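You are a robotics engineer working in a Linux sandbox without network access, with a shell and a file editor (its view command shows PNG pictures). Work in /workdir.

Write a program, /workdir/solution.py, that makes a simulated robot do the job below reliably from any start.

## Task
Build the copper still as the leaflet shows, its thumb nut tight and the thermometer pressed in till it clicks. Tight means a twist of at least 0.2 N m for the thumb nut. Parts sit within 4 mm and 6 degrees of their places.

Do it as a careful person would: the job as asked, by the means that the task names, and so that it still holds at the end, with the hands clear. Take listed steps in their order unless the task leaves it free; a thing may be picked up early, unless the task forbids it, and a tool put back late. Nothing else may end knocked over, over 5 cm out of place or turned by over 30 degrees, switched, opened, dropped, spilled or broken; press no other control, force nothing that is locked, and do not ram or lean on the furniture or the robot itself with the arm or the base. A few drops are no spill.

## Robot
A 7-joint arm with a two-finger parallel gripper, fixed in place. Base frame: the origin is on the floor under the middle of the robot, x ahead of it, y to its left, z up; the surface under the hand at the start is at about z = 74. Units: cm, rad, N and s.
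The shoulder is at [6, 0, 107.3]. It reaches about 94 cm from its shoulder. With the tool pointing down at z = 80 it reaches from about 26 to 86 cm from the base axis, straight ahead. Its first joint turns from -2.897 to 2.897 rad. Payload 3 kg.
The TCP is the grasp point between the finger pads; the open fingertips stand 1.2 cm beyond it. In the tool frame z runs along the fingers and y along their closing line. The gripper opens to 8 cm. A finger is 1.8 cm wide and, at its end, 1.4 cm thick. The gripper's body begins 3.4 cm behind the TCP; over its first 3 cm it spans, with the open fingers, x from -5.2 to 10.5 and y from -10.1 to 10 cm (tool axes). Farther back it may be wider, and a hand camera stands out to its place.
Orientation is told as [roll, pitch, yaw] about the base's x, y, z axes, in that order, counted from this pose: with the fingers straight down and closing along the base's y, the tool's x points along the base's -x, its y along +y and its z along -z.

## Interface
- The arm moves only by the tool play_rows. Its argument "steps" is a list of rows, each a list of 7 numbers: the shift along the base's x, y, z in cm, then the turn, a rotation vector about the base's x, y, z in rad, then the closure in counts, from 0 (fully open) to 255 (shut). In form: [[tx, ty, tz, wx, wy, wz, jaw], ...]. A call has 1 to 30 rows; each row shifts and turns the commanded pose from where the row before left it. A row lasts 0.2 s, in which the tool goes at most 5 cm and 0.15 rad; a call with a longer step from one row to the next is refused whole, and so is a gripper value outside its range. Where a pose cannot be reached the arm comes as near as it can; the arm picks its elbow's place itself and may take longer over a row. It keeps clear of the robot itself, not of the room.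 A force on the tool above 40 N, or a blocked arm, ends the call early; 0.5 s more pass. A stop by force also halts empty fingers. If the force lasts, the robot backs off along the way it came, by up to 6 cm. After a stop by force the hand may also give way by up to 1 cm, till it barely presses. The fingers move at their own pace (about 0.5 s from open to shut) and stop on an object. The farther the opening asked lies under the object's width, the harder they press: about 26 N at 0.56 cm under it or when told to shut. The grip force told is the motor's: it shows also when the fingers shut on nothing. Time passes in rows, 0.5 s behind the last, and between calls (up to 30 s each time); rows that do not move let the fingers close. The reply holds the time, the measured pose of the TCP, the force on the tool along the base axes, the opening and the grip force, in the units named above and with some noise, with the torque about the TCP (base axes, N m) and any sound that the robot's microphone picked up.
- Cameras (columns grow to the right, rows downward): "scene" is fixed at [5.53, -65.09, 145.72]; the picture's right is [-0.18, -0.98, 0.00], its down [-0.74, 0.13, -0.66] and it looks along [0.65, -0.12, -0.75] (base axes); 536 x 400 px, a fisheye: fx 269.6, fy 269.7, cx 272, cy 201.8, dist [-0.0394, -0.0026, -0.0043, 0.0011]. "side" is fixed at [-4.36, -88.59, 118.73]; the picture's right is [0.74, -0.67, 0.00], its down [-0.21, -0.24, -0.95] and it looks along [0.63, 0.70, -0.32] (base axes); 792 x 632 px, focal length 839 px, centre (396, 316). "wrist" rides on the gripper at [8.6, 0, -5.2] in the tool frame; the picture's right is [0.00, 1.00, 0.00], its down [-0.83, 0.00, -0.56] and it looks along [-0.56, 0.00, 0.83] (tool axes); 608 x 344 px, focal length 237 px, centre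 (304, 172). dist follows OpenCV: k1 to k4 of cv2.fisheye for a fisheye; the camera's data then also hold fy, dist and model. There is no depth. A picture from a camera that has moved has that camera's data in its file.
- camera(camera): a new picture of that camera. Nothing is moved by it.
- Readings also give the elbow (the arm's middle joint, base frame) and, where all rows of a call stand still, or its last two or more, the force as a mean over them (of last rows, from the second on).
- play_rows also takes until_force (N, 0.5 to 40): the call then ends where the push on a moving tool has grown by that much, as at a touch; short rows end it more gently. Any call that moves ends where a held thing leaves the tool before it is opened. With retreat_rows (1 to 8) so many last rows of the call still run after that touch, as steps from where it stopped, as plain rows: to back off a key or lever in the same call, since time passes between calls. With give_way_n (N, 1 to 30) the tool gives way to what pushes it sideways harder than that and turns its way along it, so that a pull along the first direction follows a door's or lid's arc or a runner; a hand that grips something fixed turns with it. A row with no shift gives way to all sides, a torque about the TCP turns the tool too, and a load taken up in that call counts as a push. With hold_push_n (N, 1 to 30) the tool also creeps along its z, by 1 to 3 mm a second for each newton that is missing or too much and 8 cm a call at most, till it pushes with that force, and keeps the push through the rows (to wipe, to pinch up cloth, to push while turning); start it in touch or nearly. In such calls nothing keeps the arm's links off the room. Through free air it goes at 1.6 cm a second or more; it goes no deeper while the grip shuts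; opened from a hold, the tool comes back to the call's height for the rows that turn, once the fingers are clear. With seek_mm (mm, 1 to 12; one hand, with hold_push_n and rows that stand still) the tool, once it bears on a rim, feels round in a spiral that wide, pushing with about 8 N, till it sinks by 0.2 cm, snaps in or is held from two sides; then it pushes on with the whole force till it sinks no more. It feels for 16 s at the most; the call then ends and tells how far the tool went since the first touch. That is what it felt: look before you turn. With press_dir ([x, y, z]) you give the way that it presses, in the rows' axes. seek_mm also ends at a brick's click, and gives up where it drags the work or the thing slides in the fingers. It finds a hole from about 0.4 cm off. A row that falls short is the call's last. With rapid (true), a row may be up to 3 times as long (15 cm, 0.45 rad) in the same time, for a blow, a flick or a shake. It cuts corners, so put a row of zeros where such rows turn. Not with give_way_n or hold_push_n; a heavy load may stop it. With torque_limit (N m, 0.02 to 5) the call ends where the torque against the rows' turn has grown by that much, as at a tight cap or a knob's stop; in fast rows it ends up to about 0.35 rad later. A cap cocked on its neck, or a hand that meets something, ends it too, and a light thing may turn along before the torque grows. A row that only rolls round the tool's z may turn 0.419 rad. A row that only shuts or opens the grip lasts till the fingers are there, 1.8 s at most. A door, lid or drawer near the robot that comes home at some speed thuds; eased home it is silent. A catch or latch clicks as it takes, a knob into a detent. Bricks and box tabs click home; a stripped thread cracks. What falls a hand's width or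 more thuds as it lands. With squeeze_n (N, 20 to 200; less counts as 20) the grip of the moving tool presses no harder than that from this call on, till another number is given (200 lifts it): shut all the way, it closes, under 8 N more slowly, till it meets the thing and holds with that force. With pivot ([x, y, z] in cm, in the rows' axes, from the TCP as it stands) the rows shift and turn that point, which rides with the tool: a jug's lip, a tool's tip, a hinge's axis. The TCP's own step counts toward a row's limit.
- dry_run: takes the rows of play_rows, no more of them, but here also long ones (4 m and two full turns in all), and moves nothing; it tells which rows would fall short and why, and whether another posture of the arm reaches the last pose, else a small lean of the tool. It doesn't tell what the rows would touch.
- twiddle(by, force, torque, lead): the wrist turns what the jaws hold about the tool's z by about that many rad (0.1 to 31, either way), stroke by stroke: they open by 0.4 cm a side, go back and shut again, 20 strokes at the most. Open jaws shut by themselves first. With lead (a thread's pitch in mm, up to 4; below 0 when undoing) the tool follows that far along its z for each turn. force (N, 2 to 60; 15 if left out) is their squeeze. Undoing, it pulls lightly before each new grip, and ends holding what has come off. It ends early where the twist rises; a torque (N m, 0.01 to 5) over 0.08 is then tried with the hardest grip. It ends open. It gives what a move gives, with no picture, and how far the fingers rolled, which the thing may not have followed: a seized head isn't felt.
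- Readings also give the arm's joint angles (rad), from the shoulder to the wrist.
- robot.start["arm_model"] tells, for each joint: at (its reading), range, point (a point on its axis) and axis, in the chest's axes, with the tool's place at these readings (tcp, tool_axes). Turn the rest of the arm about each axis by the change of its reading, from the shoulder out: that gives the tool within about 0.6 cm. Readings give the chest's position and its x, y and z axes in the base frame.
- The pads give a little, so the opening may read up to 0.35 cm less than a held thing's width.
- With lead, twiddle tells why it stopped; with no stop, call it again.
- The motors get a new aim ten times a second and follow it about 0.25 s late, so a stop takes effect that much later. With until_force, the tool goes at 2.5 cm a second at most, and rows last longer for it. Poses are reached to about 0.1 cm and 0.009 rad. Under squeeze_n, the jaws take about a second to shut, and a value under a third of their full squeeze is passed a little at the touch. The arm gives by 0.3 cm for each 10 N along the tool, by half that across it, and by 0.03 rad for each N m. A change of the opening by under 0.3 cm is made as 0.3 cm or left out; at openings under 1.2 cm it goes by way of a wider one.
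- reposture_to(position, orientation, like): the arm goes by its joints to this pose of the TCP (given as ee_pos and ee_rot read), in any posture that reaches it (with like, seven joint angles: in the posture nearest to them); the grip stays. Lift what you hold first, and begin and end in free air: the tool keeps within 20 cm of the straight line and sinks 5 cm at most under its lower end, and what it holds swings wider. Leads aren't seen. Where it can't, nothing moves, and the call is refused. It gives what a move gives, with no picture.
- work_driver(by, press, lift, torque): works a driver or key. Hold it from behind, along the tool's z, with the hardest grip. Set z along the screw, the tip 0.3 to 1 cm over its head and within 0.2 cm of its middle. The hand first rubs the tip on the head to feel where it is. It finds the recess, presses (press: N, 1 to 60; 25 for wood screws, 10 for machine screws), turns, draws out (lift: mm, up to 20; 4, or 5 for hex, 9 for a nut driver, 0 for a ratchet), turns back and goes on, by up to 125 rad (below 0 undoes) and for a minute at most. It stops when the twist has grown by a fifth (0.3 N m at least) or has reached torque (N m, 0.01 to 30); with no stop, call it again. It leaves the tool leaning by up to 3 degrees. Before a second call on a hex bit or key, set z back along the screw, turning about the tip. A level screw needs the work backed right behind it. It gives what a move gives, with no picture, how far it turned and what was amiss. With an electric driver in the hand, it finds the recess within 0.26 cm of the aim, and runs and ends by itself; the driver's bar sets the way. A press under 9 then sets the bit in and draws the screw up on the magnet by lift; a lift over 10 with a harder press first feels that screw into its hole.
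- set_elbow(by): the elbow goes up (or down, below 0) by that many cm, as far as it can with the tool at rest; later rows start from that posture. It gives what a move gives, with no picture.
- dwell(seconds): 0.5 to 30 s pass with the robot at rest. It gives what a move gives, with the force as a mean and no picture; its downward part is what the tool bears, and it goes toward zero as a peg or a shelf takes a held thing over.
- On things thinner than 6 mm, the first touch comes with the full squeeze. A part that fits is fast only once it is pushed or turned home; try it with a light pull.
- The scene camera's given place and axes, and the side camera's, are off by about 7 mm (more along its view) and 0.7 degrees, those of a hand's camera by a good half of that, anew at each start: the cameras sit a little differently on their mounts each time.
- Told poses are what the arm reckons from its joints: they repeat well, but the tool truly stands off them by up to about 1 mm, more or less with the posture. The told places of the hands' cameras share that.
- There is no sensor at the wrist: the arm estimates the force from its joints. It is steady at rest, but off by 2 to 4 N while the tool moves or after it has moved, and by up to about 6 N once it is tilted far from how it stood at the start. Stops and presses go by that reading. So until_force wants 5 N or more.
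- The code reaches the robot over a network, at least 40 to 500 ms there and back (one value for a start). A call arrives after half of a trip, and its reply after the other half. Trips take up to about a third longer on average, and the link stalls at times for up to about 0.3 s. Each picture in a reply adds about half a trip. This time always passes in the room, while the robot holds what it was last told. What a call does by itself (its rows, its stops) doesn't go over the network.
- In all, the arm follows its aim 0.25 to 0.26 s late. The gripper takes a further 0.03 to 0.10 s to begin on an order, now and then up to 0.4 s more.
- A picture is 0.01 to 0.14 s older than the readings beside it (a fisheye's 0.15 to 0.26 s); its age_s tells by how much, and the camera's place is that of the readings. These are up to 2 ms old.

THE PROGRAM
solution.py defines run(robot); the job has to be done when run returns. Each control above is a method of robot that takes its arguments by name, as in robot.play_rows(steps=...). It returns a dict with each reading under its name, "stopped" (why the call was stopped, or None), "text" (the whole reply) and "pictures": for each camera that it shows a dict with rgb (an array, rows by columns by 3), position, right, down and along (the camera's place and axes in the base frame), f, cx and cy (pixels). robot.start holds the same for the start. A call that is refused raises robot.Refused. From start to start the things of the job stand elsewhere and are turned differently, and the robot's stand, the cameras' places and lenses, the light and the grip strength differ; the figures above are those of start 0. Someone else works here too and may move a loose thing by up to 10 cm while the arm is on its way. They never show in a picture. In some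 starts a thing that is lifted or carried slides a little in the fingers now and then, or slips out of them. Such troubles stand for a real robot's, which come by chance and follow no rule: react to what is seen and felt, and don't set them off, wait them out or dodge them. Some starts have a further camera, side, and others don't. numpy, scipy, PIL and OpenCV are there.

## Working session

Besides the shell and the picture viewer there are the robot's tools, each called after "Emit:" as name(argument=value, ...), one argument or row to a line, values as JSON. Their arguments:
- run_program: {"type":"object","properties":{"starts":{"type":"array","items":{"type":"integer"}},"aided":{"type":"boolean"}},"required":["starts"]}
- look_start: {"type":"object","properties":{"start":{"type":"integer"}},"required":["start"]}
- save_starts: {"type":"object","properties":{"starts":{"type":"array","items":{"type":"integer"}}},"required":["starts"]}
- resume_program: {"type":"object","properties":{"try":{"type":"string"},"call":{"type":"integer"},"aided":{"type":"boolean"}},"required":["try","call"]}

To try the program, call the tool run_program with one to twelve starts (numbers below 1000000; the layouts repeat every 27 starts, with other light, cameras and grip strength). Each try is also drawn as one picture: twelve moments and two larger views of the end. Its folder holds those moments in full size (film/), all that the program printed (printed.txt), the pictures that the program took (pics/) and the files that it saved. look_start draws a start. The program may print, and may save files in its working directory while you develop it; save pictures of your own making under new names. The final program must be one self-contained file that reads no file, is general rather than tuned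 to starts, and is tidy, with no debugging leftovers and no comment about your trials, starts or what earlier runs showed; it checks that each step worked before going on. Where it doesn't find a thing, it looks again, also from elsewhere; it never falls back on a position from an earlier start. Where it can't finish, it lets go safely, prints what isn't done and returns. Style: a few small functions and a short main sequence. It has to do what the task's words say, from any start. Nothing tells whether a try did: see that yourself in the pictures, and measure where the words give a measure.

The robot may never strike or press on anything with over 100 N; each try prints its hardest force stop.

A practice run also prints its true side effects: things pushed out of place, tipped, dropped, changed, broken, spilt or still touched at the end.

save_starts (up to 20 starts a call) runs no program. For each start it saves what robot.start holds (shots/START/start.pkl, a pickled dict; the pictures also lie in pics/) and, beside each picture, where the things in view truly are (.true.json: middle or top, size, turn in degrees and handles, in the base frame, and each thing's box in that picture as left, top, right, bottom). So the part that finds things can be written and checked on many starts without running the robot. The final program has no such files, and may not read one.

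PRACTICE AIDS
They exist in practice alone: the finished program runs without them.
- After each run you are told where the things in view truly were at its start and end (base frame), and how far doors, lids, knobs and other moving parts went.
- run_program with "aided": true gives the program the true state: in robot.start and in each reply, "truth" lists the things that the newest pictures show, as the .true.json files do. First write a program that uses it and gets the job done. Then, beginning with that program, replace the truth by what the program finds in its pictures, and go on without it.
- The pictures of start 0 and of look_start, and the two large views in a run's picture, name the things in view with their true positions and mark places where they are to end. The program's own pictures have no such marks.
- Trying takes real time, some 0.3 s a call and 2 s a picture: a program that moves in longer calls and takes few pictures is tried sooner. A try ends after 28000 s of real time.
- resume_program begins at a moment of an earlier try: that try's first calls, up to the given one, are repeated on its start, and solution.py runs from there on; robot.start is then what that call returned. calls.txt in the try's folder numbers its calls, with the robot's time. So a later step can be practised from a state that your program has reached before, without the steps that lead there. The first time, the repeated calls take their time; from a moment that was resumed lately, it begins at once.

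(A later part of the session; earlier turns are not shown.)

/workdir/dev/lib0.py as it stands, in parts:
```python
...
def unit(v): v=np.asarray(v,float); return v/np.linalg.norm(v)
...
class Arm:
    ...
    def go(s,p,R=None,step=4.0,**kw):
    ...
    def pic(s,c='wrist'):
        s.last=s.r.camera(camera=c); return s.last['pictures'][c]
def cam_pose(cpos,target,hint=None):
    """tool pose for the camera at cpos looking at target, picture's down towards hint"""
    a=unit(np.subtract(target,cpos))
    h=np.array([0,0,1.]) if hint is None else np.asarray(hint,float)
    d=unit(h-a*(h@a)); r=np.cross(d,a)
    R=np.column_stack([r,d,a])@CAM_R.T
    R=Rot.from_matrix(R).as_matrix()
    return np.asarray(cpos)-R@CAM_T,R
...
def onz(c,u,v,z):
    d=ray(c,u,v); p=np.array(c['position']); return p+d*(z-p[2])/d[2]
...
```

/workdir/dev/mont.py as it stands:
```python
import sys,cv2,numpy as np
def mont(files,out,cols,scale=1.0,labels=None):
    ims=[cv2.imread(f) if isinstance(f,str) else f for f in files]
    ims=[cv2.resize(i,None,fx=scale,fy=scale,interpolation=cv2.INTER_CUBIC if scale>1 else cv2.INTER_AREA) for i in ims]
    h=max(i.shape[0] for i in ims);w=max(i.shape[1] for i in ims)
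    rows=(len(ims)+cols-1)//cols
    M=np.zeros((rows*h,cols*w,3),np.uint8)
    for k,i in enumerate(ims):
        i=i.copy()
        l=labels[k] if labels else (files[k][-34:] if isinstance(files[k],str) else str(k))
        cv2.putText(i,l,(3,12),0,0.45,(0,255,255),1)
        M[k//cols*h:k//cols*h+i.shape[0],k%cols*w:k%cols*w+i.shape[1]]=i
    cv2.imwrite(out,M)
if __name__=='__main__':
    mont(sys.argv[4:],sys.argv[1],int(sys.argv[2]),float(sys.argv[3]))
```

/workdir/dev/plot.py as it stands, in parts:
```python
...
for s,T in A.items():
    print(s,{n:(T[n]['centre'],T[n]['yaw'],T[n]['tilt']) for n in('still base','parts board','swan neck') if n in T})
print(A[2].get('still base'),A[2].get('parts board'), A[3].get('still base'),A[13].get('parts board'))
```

View /workdir/dev/v/m.png

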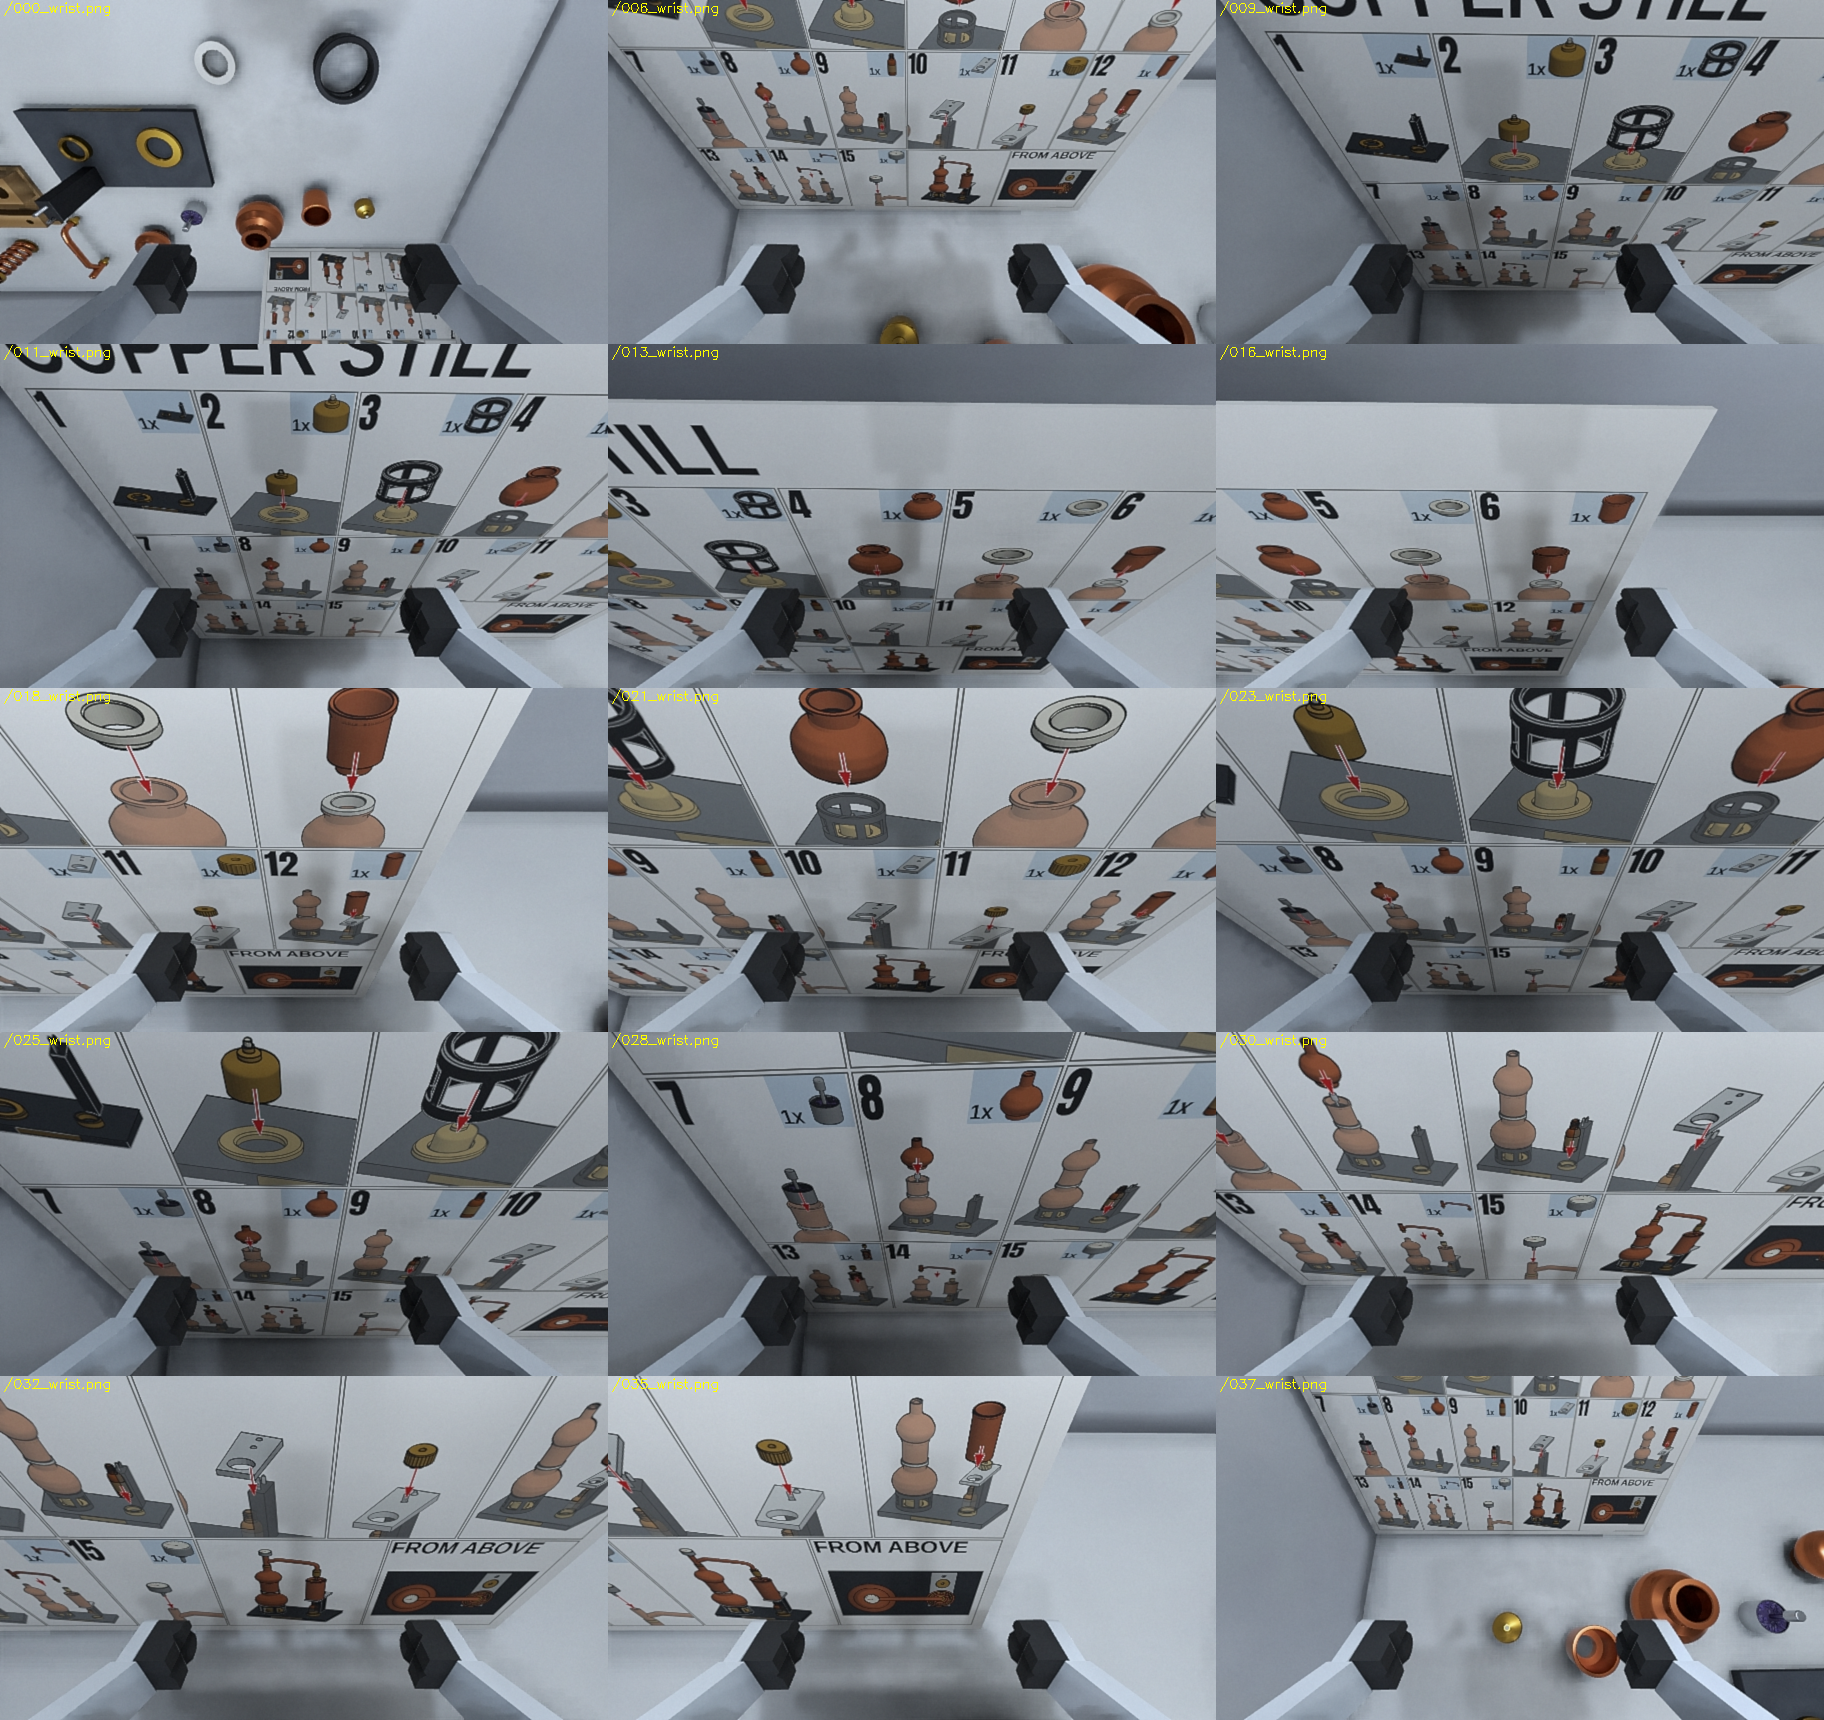

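```bash
cd /workdir; python3 -c "
import sys,glob,cv2;sys.path.insert(0,'dev')
from mont import mont
r='runs/003_start0/pics/'
mont([cv2.imread(r+'030_wrist.png')[:260],cv2.imread(r+'032_wrist.png')[:260]],'dev/v/m.png',1,3)"
```

```text
(no output)
```

View /workdir/dev/v/m.png

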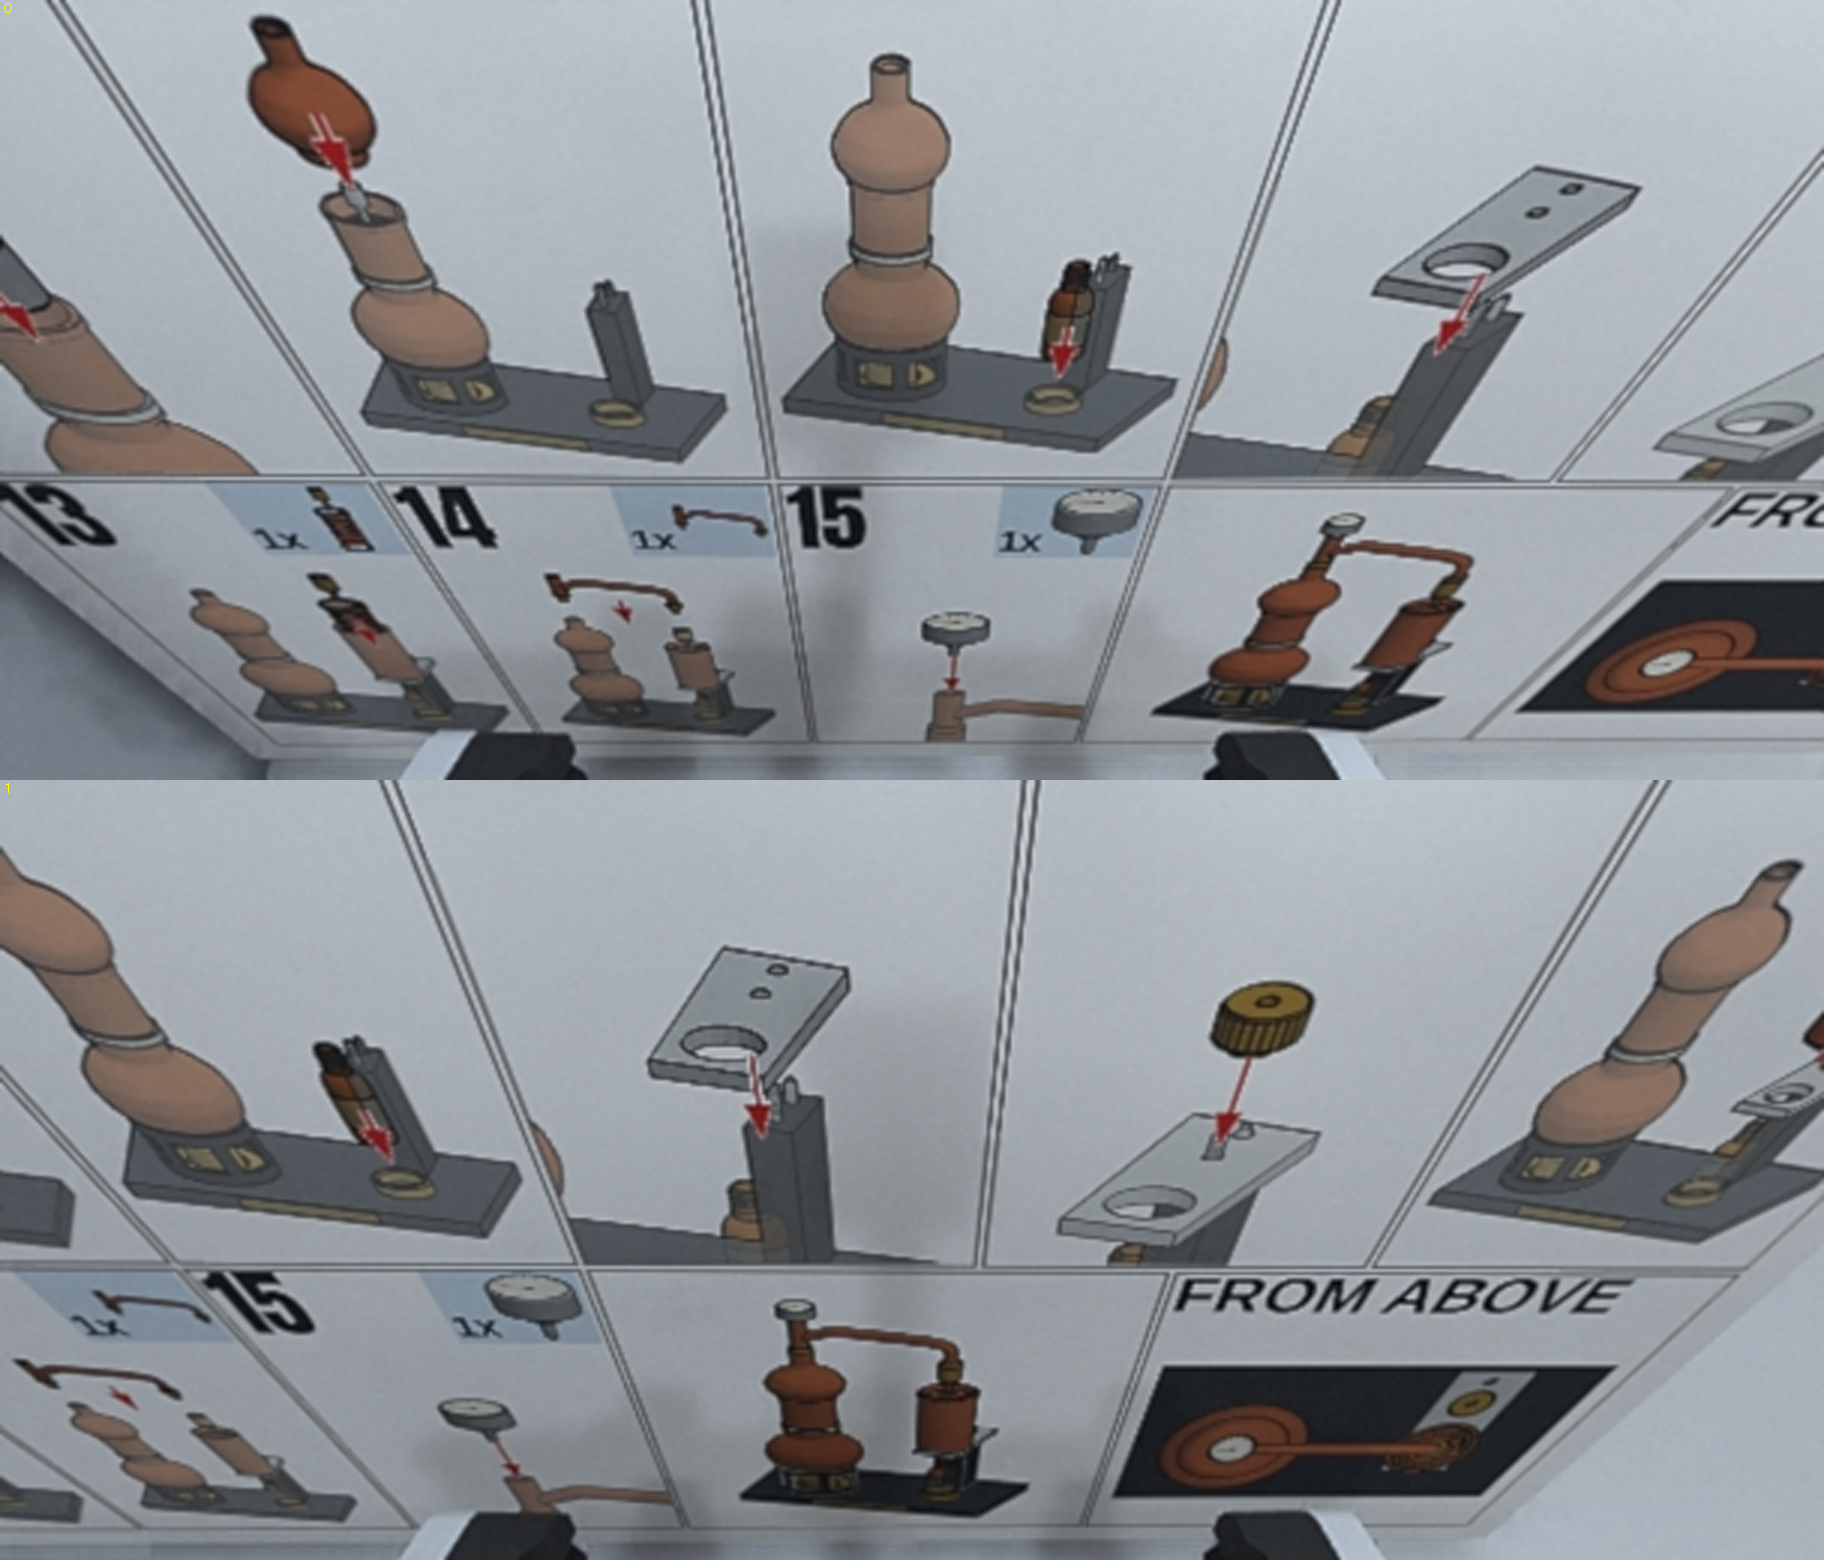

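View /workdir/runs/003_start0/film.png

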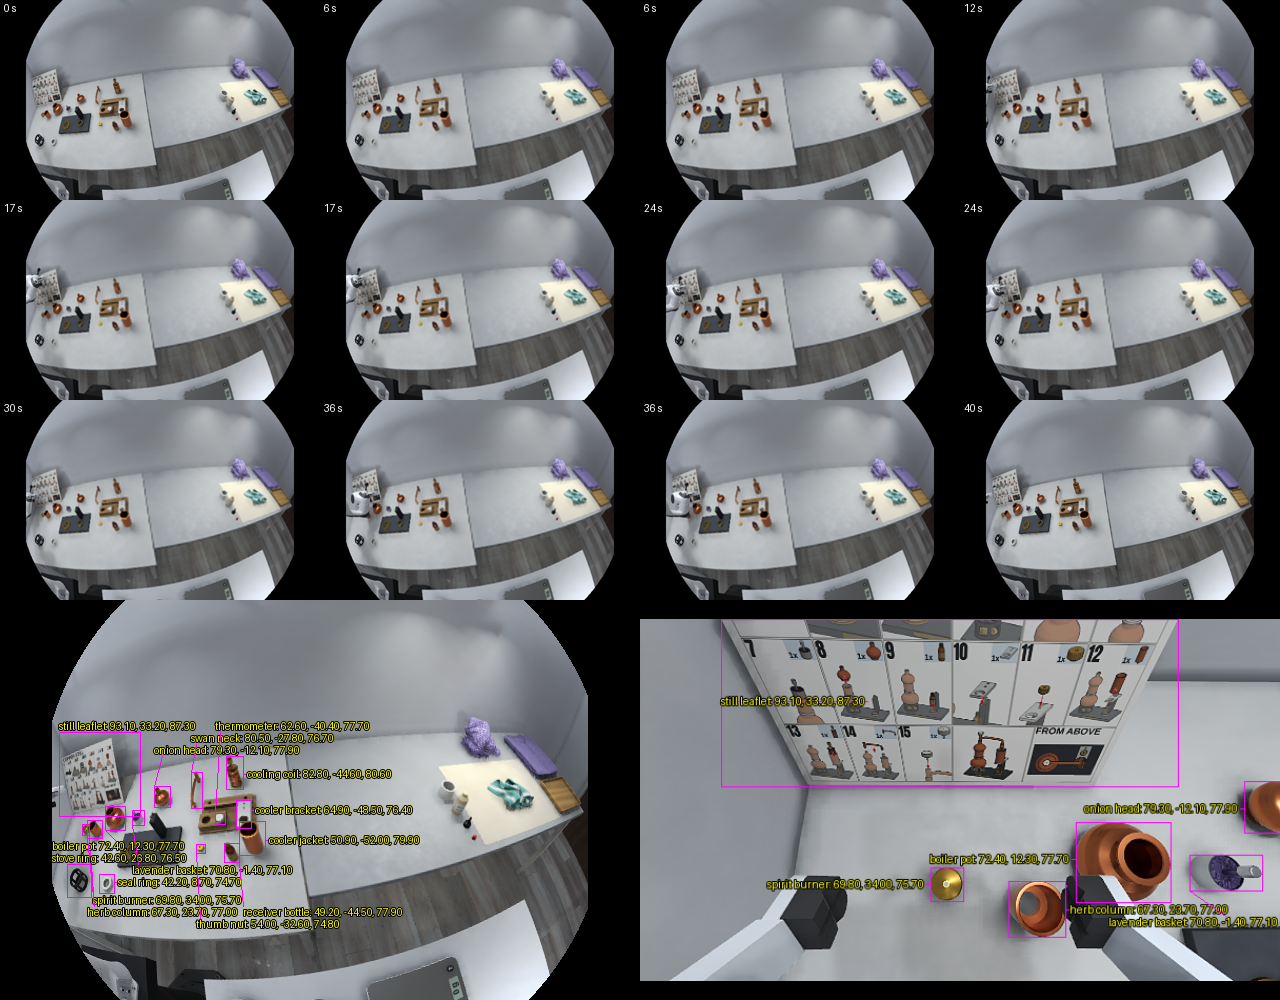

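```bash
cd /workdir; cat >> dev/lib0.py <<'E'
class Kin:
    def __init__(s,start):
        m=start['arm_model']; c=np.array(start['chest position'])
        s.q0=np.array(m['at']); s.lim=np.array(m['range']); s.pt=np.array(m['point'])+c
        s.ax=np.array([unit(a) for a in m['axis']]); s.tcp=np.array(m['tcp'])+c
        s.R=Rot.from_matrix(np.array(m['tool_axes']).T).as_matrix()
    def fk(s,q):
        R=np.eye(3);t=np.zeros(3);P=[];A=[]
        for i in range(7):
            P.append(R@s.pt[i]+t);A.append(R@s.ax[i])
            Ri=cv2.Rodrigues(s.ax[i]*(q[i]-s.q0[i]))[0]
            t=R@(s.pt[i]-Ri@s.pt[i])+t;R=R@Ri
        return R@s.tcp+t,R@s.R,np.array(P),np.array(A)
    def ik(s,p,R,q,it=60):
        q=np.array(q,float)
        for _ in range(it):
            p1,R1,P,A=s.fk(q)
            e=np.r_[(p-p1)/30,cv2.Rodrigues(R@R1.T)[0].ravel()]
            if np.linalg.norm(e)<1e-3: return q,True
            J=np.vstack([np.cross(A,p1-P).T/30,A.T])
            dq=J.T@np.linalg.solve(J@J.T+1e-3*np.eye(6),e)
            q=np.clip(q+dq*min(1,0.3/np.abs(dq).max()),s.lim[:,0],s.lim[:,1])
        return q,False
E
cat dev/lib0.py > solution.py; cat >> solution.py <<'E'
LOG=[]
def shot(A,tag):
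    c=A.pic(); LOG.append(dict(tag=tag,cam=c,pos=A.last['ee_pos'],rot=A.last['ee_rot'],cmd=(A.p.copy(),A.R.copy()),q=A.last['joint angles'],w=A.last['gripper_width']))
def run(robot):
    A=Arm(robot); K=Kin(robot.start)
    T={t['name']:t for t in robot.start['truth']}
    print(robot.start['truth'][0])
    items=[(n,np.array(t['centre'])) for n,t in T.items() if 'size' in t and n not in('kitchen timer','still base','parts board')]
    items+=[('ring1',np.array([55.5,1.5,76.])),('ring2',np.array([55.5,-12.5,76.])),('post',np.array([61,-13,85.]))]
    items.sort(key=lambda a:-np.arctan2(a[1][1],a[1][0]))
    for n,c in items:
        az=np.arctan2(c[1],c[0]-6)
        for el,d in ((62,15),(35,18)):
            h=np.array([np.cos(az),np.sin(az),0]); e=np.radians(el)
            for dd in np.arange(d,40,1.):
                cp=c+dd*(-h*np.cos(e)+np.array([0,0,np.sin(e)]))
                p,R=cam_pose(cp,c+h*1.5)
                pts=np.array([p+R@np.array(v) for v in [(0,y,1.2) for y in(-5.5,-4,0,4,5.5)]+[(x,y,-3.4) for x in(-5,0,3) for y in(-10,-5,0,5,10)]+[(10.5,0,-3.4),(7,0,-3.4)]])
                ok=pts[:,2].min()>78
                for m,t in T.items():
                    if 'size' not in t or m=='still base': continue
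                    near=np.linalg.norm(pts[:,:2]-t['centre'][:2],axis=1)<max(t['size'][:2])/2+3
                    if near.any() and pts[near,2].min()<t['foot_top_z'][1]+1: ok=False
                near=np.linalg.norm(pts[:,:2]-[62,-13],axis=1)<6.5
                if near.any() and pts[near,2].min()<89: ok=False
                if ok and K.ik(p,R,A.last['joint angles'])[1]: break
            else:
                print('skip',n,el); continue
            A.go([*A.p[:2],98]); A.go([*p[:2],98],R); A.go(p,R)
            shot(A,(n,el,dd))
    pickle.dump(LOG,open('log.pkl','wb'))
E
sed -i 's/robot.start\[.truth.\]/TRUTH/g' solution.py; python3 - <<'E'
import pickle
T=pickle.load(open('/workdir/dev/allT.pkl','rb'))[27]
s=open('/workdir/solution.py').read()
open('/workdir/solution.py','w').write(s+'\nTRUTH='+repr(list(T.values()))+'\n')
print(T['still base'])
E
```

```text
{'name': 'still base', 'centre': [56.5, -10.0, 80.6], 'size': [28.0, 15.0, 13.2], 'yaw': -90.0, 'tilt': 0, 'foot_top_z': [74.0, 87.2], 'box': [71, 294, 206, 405]}
```

```bash
cd /workdir; python3 -c "
import sys,json;sys.path.insert(0,'dev')
from lib0 import *
w=json.load(open('shots/0/pics/000_wrist.json'))
print(onz(w,160,147,76),onz(w,74,148,76.4),onz(w,38,213,87))
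"
sed -i "s/\[55.5,1.5,76.\]/[55,-4,76.]/; s/\[55.5,-12.5,76.\]/[55,-18,76.]/; s/\[61,-13,85.\]/[61,-18,85.]/; s/\[62,-13\]/[61,-18]/" solution.py
```

```text
[54.77677572 -4.17054913 76.        ] [ 54.796387   -18.79594888  76.4       ] [ 59.90422246 -18.36379374  87.        ]
```

Emit:
run_program(
  starts=[0],
)

```text
start 0: the program crashed; ended at 5 s after 4 calls; force stops 0; side effects: none; picture: runs/004_start0/film.png
truly, at the start (base frame, cm): spirit burner middle [69.8, 34.0, 75.7], turned -166.0 degrees; stove ring middle [42.6, 26.8, 76.5], turned 94.0 degrees; boiler pot middle [72.4, 12.3, 77.7], turned -88.0 degrees; seal ring middle [42.2, 8.7, 74.7], turned 59.0 degrees; herb column middle [67.3, 23.7, 77.0], turned 119.0 degrees; lavender basket middle [70.8, -1.4, 77.1], turned -99.0 degrees; onion head middle [79.3, -12.1, 77.9], turned 104.0 degrees; receiver bottle middle [49.2, -44.5, 77.9], turned -117.0 degrees; cooler bracket middle [64.9, -48.5, 76.4], turned -91.0 degrees; cooler jacket middle [50.9, -52.0, 79.9], turned 176.0 degrees; cooling coil middle [82.8, -44.6, 80.6], turned 76.0 degrees; swan neck middle [80.5, -27.8, 76.7], turned -180.0 degrees; thumb nut middle [54.0, -32.6, 74.8], turned 5.0 degrees; thermometer middle [62.6, -40.4, 77.7], turned -91.0 degrees
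truly, at the end (base frame, cm): spirit burner middle [69.8, 34.0, 75.7], turned -166.0 degrees; stove ring middle [42.6, 26.8, 76.5], turned 94.0 degrees; boiler pot middle [72.4, 12.3, 77.7], turned -88.0 degrees; seal ring middle [42.2, 8.7, 74.7], turned 59.0 degrees; herb column middle [67.3, 23.7, 77.0], turned 119.0 degrees; lavender basket middle [70.8, -1.4, 77.1], turned -99.0 degrees; onion head middle [79.3, -12.1, 77.9], turned 104.0 degrees; receiver bottle middle [49.2, -44.5, 77.9], turned -117.0 degrees; cooler bracket middle [64.9, -48.5, 76.4], turned -91.0 degrees; cooler jacket middle [50.9, -52.0, 79.9], turned 176.0 degrees; cooling coil middle [82.8, -44.6, 80.6], turned 76.0 degrees; swan neck middle [80.5, -27.8, 76.7], turned -180.0 degrees; thumb nut middle [54.0, -32.6, 74.8], turned 5.0 degrees; thermometer middle [62.6, -40.4, 77.7], turned -91.0 degrees; still base middle [56.5, -10.0, 80.6], turned -90.0 degrees
{'name': 'spirit burner', 'centre': [69.8, 34.0, 75.7], 'size': [4.0, 4.0, 3.3], 'yaw': -166.0, 'tilt': 0, 'foot_top_z': [74.0, 77.3], 'box': [68, 254, 79, 267]}
Traceback (most recent call last):
  File "solution.py", line 101, in run
    shot(A,(n,el,dd))
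    ~~~~^^^^^^^^^^^^^
  File "solution.py", line 74, in shot
    c=A.pic(); LOG.append(dict(tag=tag,cam=c,pos=A.last['ee_pos'],rot=A.last['ee_rot'],cmd=(A.p.copy(),A.R.copy()),q=A.last['joint angles'],w=A.last['gripper_width']))
                                                 ~~~~~~^^^^^^^^^^
KeyError: 'ee_pos'
```

```bash
cd /workdir; for f in solution.py dev/lib0.py; do sed -i "s/s.last=s.r.camera(camera=c); return s.last\['pictures'\]\[c\]/return s.r.camera(camera=c)['pictures'][c]/" $f; done
```

```text
(no output)
```

Emit:
run_program(
  starts=[0],
)

```text
start 0: the program ran to its end; ended at 181 s after 128 calls; force stops 0; side effects: none; picture: runs/005_start0/film.png
truly, at the start (base frame, cm): spirit burner middle [69.8, 34.0, 75.7], turned -166.0 degrees; stove ring middle [42.6, 26.8, 76.5], turned 94.0 degrees; boiler pot middle [72.4, 12.3, 77.7], turned -88.0 degrees; seal ring middle [42.2, 8.7, 74.7], turned 59.0 degrees; herb column middle [67.3, 23.7, 77.0], turned 119.0 degrees; lavender basket middle [70.8, -1.4, 77.1], turned -99.0 degrees; onion head middle [79.3, -12.1, 77.9], turned 104.0 degrees; receiver bottle middle [49.2, -44.5, 77.9], turned -117.0 degrees; cooler bracket middle [64.9, -48.5, 76.4], turned -91.0 degrees; cooler jacket middle [50.9, -52.0, 79.9], turned 176.0 degrees; cooling coil middle [82.8, -44.6, 80.6], turned 76.0 degrees; swan neck middle [80.5, -27.8, 76.7], turned -180.0 degrees; thumb nut middle [54.0, -32.6, 74.8], turned 5.0 degrees; thermometer middle [62.6, -40.4, 77.7], turned -91.0 degrees
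truly, at the end (base frame, cm): spirit burner middle [69.8, 34.0, 75.7], turned -166.0 degrees; stove ring middle [42.6, 26.8, 76.5], turned 94.0 degrees; boiler pot middle [72.4, 12.3, 77.7], turned -88.0 degrees; seal ring middle [42.2, 8.7, 74.7], turned 59.0 degrees; herb column middle [67.3, 23.7, 77.0], turned 119.0 degrees; lavender basket middle [70.8, -1.4, 77.1], turned -99.0 degrees; onion head middle [79.3, -12.1, 77.9], turned 104.0 degrees; receiver bottle middle [49.2, -44.5, 77.9], turned -117.0 degrees; cooler bracket middle [64.9, -48.5, 76.4], turned -91.0 degrees; cooler jacket middle [50.9, -52.0, 79.9], turned 176.0 degrees; cooling coil middle [82.8, -44.6, 80.6], turned 76.0 degrees; swan neck middle [80.5, -27.8, 76.7], turned -180.0 degrees; thumb nut middle [54.0, -32.6, 74.8], turned 5.0 degrees; thermometer middle [62.6, -40.4, 77.7], turned -91.0 degrees; parts board middle [67.4, -42.0, 75.7], turned -91.0 degrees; still base middle [56.5, -10.0, 80.6], turned -90.0 degrees
{'name': 'spirit burner', 'centre': [69.8, 34.0, 75.7], 'size': [4.0, 4.0, 3.3], 'yaw': -166.0, 'tilt': 0, 'foot_top_z': [74.0, 77.3], 'box': [68, 254, 79, 267]}
skip seal ring 35
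short 0.6907516252510351 clock: 109.6
ee_pos: [80.3, -27.64, 97.95]
ee_rot: [0.002, 0.023, -0.358]
contact_force: [0.0, 2.0, 2.7]
torque: [-0.2, -0.16, 0.02]
gripper_width: 8.02
finger_force: 0.0
joint angles: [-0.325, 1.112, -0.101, 0.548, 0.093, 1.506, -0.019]
elbow: [36.0, -11.0, 114.02]
out of reach, approached as far as the arm can: row 9 (row 9: the arm is stretched; short by 0.7 cm and 0.0 rad)
joints allow a turn about the tool's z of: [2.094, -3.665]
chest position: [-0.01, -0.01, 107.31]
chest axes: [[1.0, 0.0, 0.0001], [0.0, 1.0, -0.0001], [-0.0001, 0.0001, 1.0]]
short 4.966651737867171 clock: 113.2
ee_pos: [80.66, -27.91, 93.04]
ee_rot: [0.0, 0.033, -0.358]
contact_force: [0.4, 1.8, 2.2]
torque: [-0.26, -0.03, -0.04]
gripper_width: 8.02
finger_force: 0.1
joint angles: [-0.339, 1.22, -0.07, 0.471, 0.066, 1.485, -0.012]
elbow: [36.5, -11.3, 110.39]
out of reach, approached as far as the arm can: row 2 (row 2: the arm is stretched; short by 1.0 cm and 0.0 rad)
joints allow a turn about the tool's z of: [2.094, -3.665]
chest position: [-0.0, -0.02, 107.31]
chest axes: [[1.0, 0.0, 0.0], [0.0, 1.0, 0.0], [0.0, 0.0, 1.0]]
skip cooling coil 62
```

```bash
cd /workdir; ls runs/; ls runs/005_start0
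```

```text
003_start0
004_start0
005_start0
calls.txt
film
film.png
log.pkl
pics
printed.txt
solution.py
```

```bash
cd /workdir; cat > dev/crops.py <<'E'
import sys,pickle;sys.path.insert(0,'dev')
from lib0 import *
from mont import mont
L=pickle.load(open('runs/005_start0/log.pkl','rb'))
ims=[];lab=[]
for i,l in enumerate(L):
    c=l['cam'];im=c['rgb'][:,:,::-1]
    ims.append(np.ascontiguousarray(im[20:300,164:444][::-1,::-1]));lab.append(f"{i} {l['tag'][0]} {l['tag'][1]} {l['tag'][2]}")
    print(i,l['tag'],np.round(np.array(l['pos'])-l['cmd'][0],2),c['age_s'])
mont(ims[:16],'dev/v/m.png',4,1.6,lab[:16]);mont(ims[16:],'dev/v/m2.png',4,1.6,lab[16:])
E
python3 dev/crops.py
```

```text
0 ('stove ring', 62, np.float64(15.0)) [-0.01  0.02 -0.  ] 0.076
1 ('stove ring', 35, np.float64(18.0)) [-0.05 -0.06 -0.01] 0.093
2 ('spirit burner', 62, np.float64(15.0)) [0.01 0.02 0.01] 0.085
3 ('spirit burner', 35, np.float64(18.0)) [-0.01  0.06 -0.  ] 0.079
4 ('herb column', 62, np.float64(15.0)) [ 0.13  0.04 -0.02] 0.077
5 ('herb column', 35, np.float64(18.0)) [ 0.05  0.04 -0.02] 0.098
6 ('seal ring', 62, np.float64(15.0)) [-0.    0.05  0.02] 0.079
7 ('boiler pot', 62, np.float64(15.0)) [0.08 0.03 0.05] 0.095
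8 ('boiler pot', 35, np.float64(18.0)) [0.08 0.08 0.08] 0.089
9 ('lavender basket', 62, np.float64(15.0)) [0.01 0.03 0.03] 0.096
10 ('lavender basket', 35, np.float64(18.0)) [ 0.1  -0.    0.01] 0.081
11 ('ring1', 62, np.float64(18.0)) [ 0.02 -0.02  0.03] 0.098
12 ('ring1', 35, np.float64(18.0)) [0.04 0.05 0.02] 0.085
13 ('onion head', 62, np.float64(15.0)) [0.03 0.01 0.08] 0.07
14 ('onion head', 35, np.float64(18.0)) [ 0.08 -0.02  0.03] 0.098
15 ('post', 62, np.float64(15.0)) [ 0.01  0.08 -0.02] 0.075
16 ('post', 35, np.float64(18.0)) [0.07 0.01 0.06] 0.089
17 ('ring2', 62, np.float64(19.0)) [ 0.01 -0.02  0.  ] 0.066
18 ('ring2', 35, np.float64(18.0)) [-0.03  0.05 -0.  ] 0.09
19 ('swan neck', 62, np.float64(17.0)) [-0.06  0.   -0.02] 0.086
20 ('swan neck', 35, np.float64(26.0)) [0.08 0.05 0.02] 0.094
21 ('cooling coil', 35, np.float64(18.0)) [-0.04  0.02  0.07] 0.083
22 ('thumb nut', 62, np.float64(19.0)) [0.04 0.03 0.  ] 0.067
23 ('thumb nut', 35, np.float64(19.0)) [-0.01 -0.04  0.04] 0.095
24 ('thermometer', 62, np.float64(15.0)) [ 0.   -0.08  0.18] 0.083
25 ('thermometer', 35, np.float64(18.0)) [-0.05 -0.02  0.09] 0.087
26 ('cooler bracket', 62, np.float64(15.0)) [-0.02 -0.02  0.02] 0.086
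27 ('cooler bracket', 35, np.float64(18.0)) [-0.05 -0.03 -0.02] 0.083
28 ('receiver bottle', 62, np.float64(17.0)) [-0.05 -0.09  0.07] 0.094
29 ('receiver bottle', 35, np.float64(18.0)) [ 0.   -0.08  0.09] 0.078
30 ('cooler jacket', 62, np.float64(16.0)) [-0.02 -0.08  0.1 ] 0.082
31 ('cooler jacket', 35, np.float64(18.0)) [-0.01 -0.05  0.05] 0.09
```

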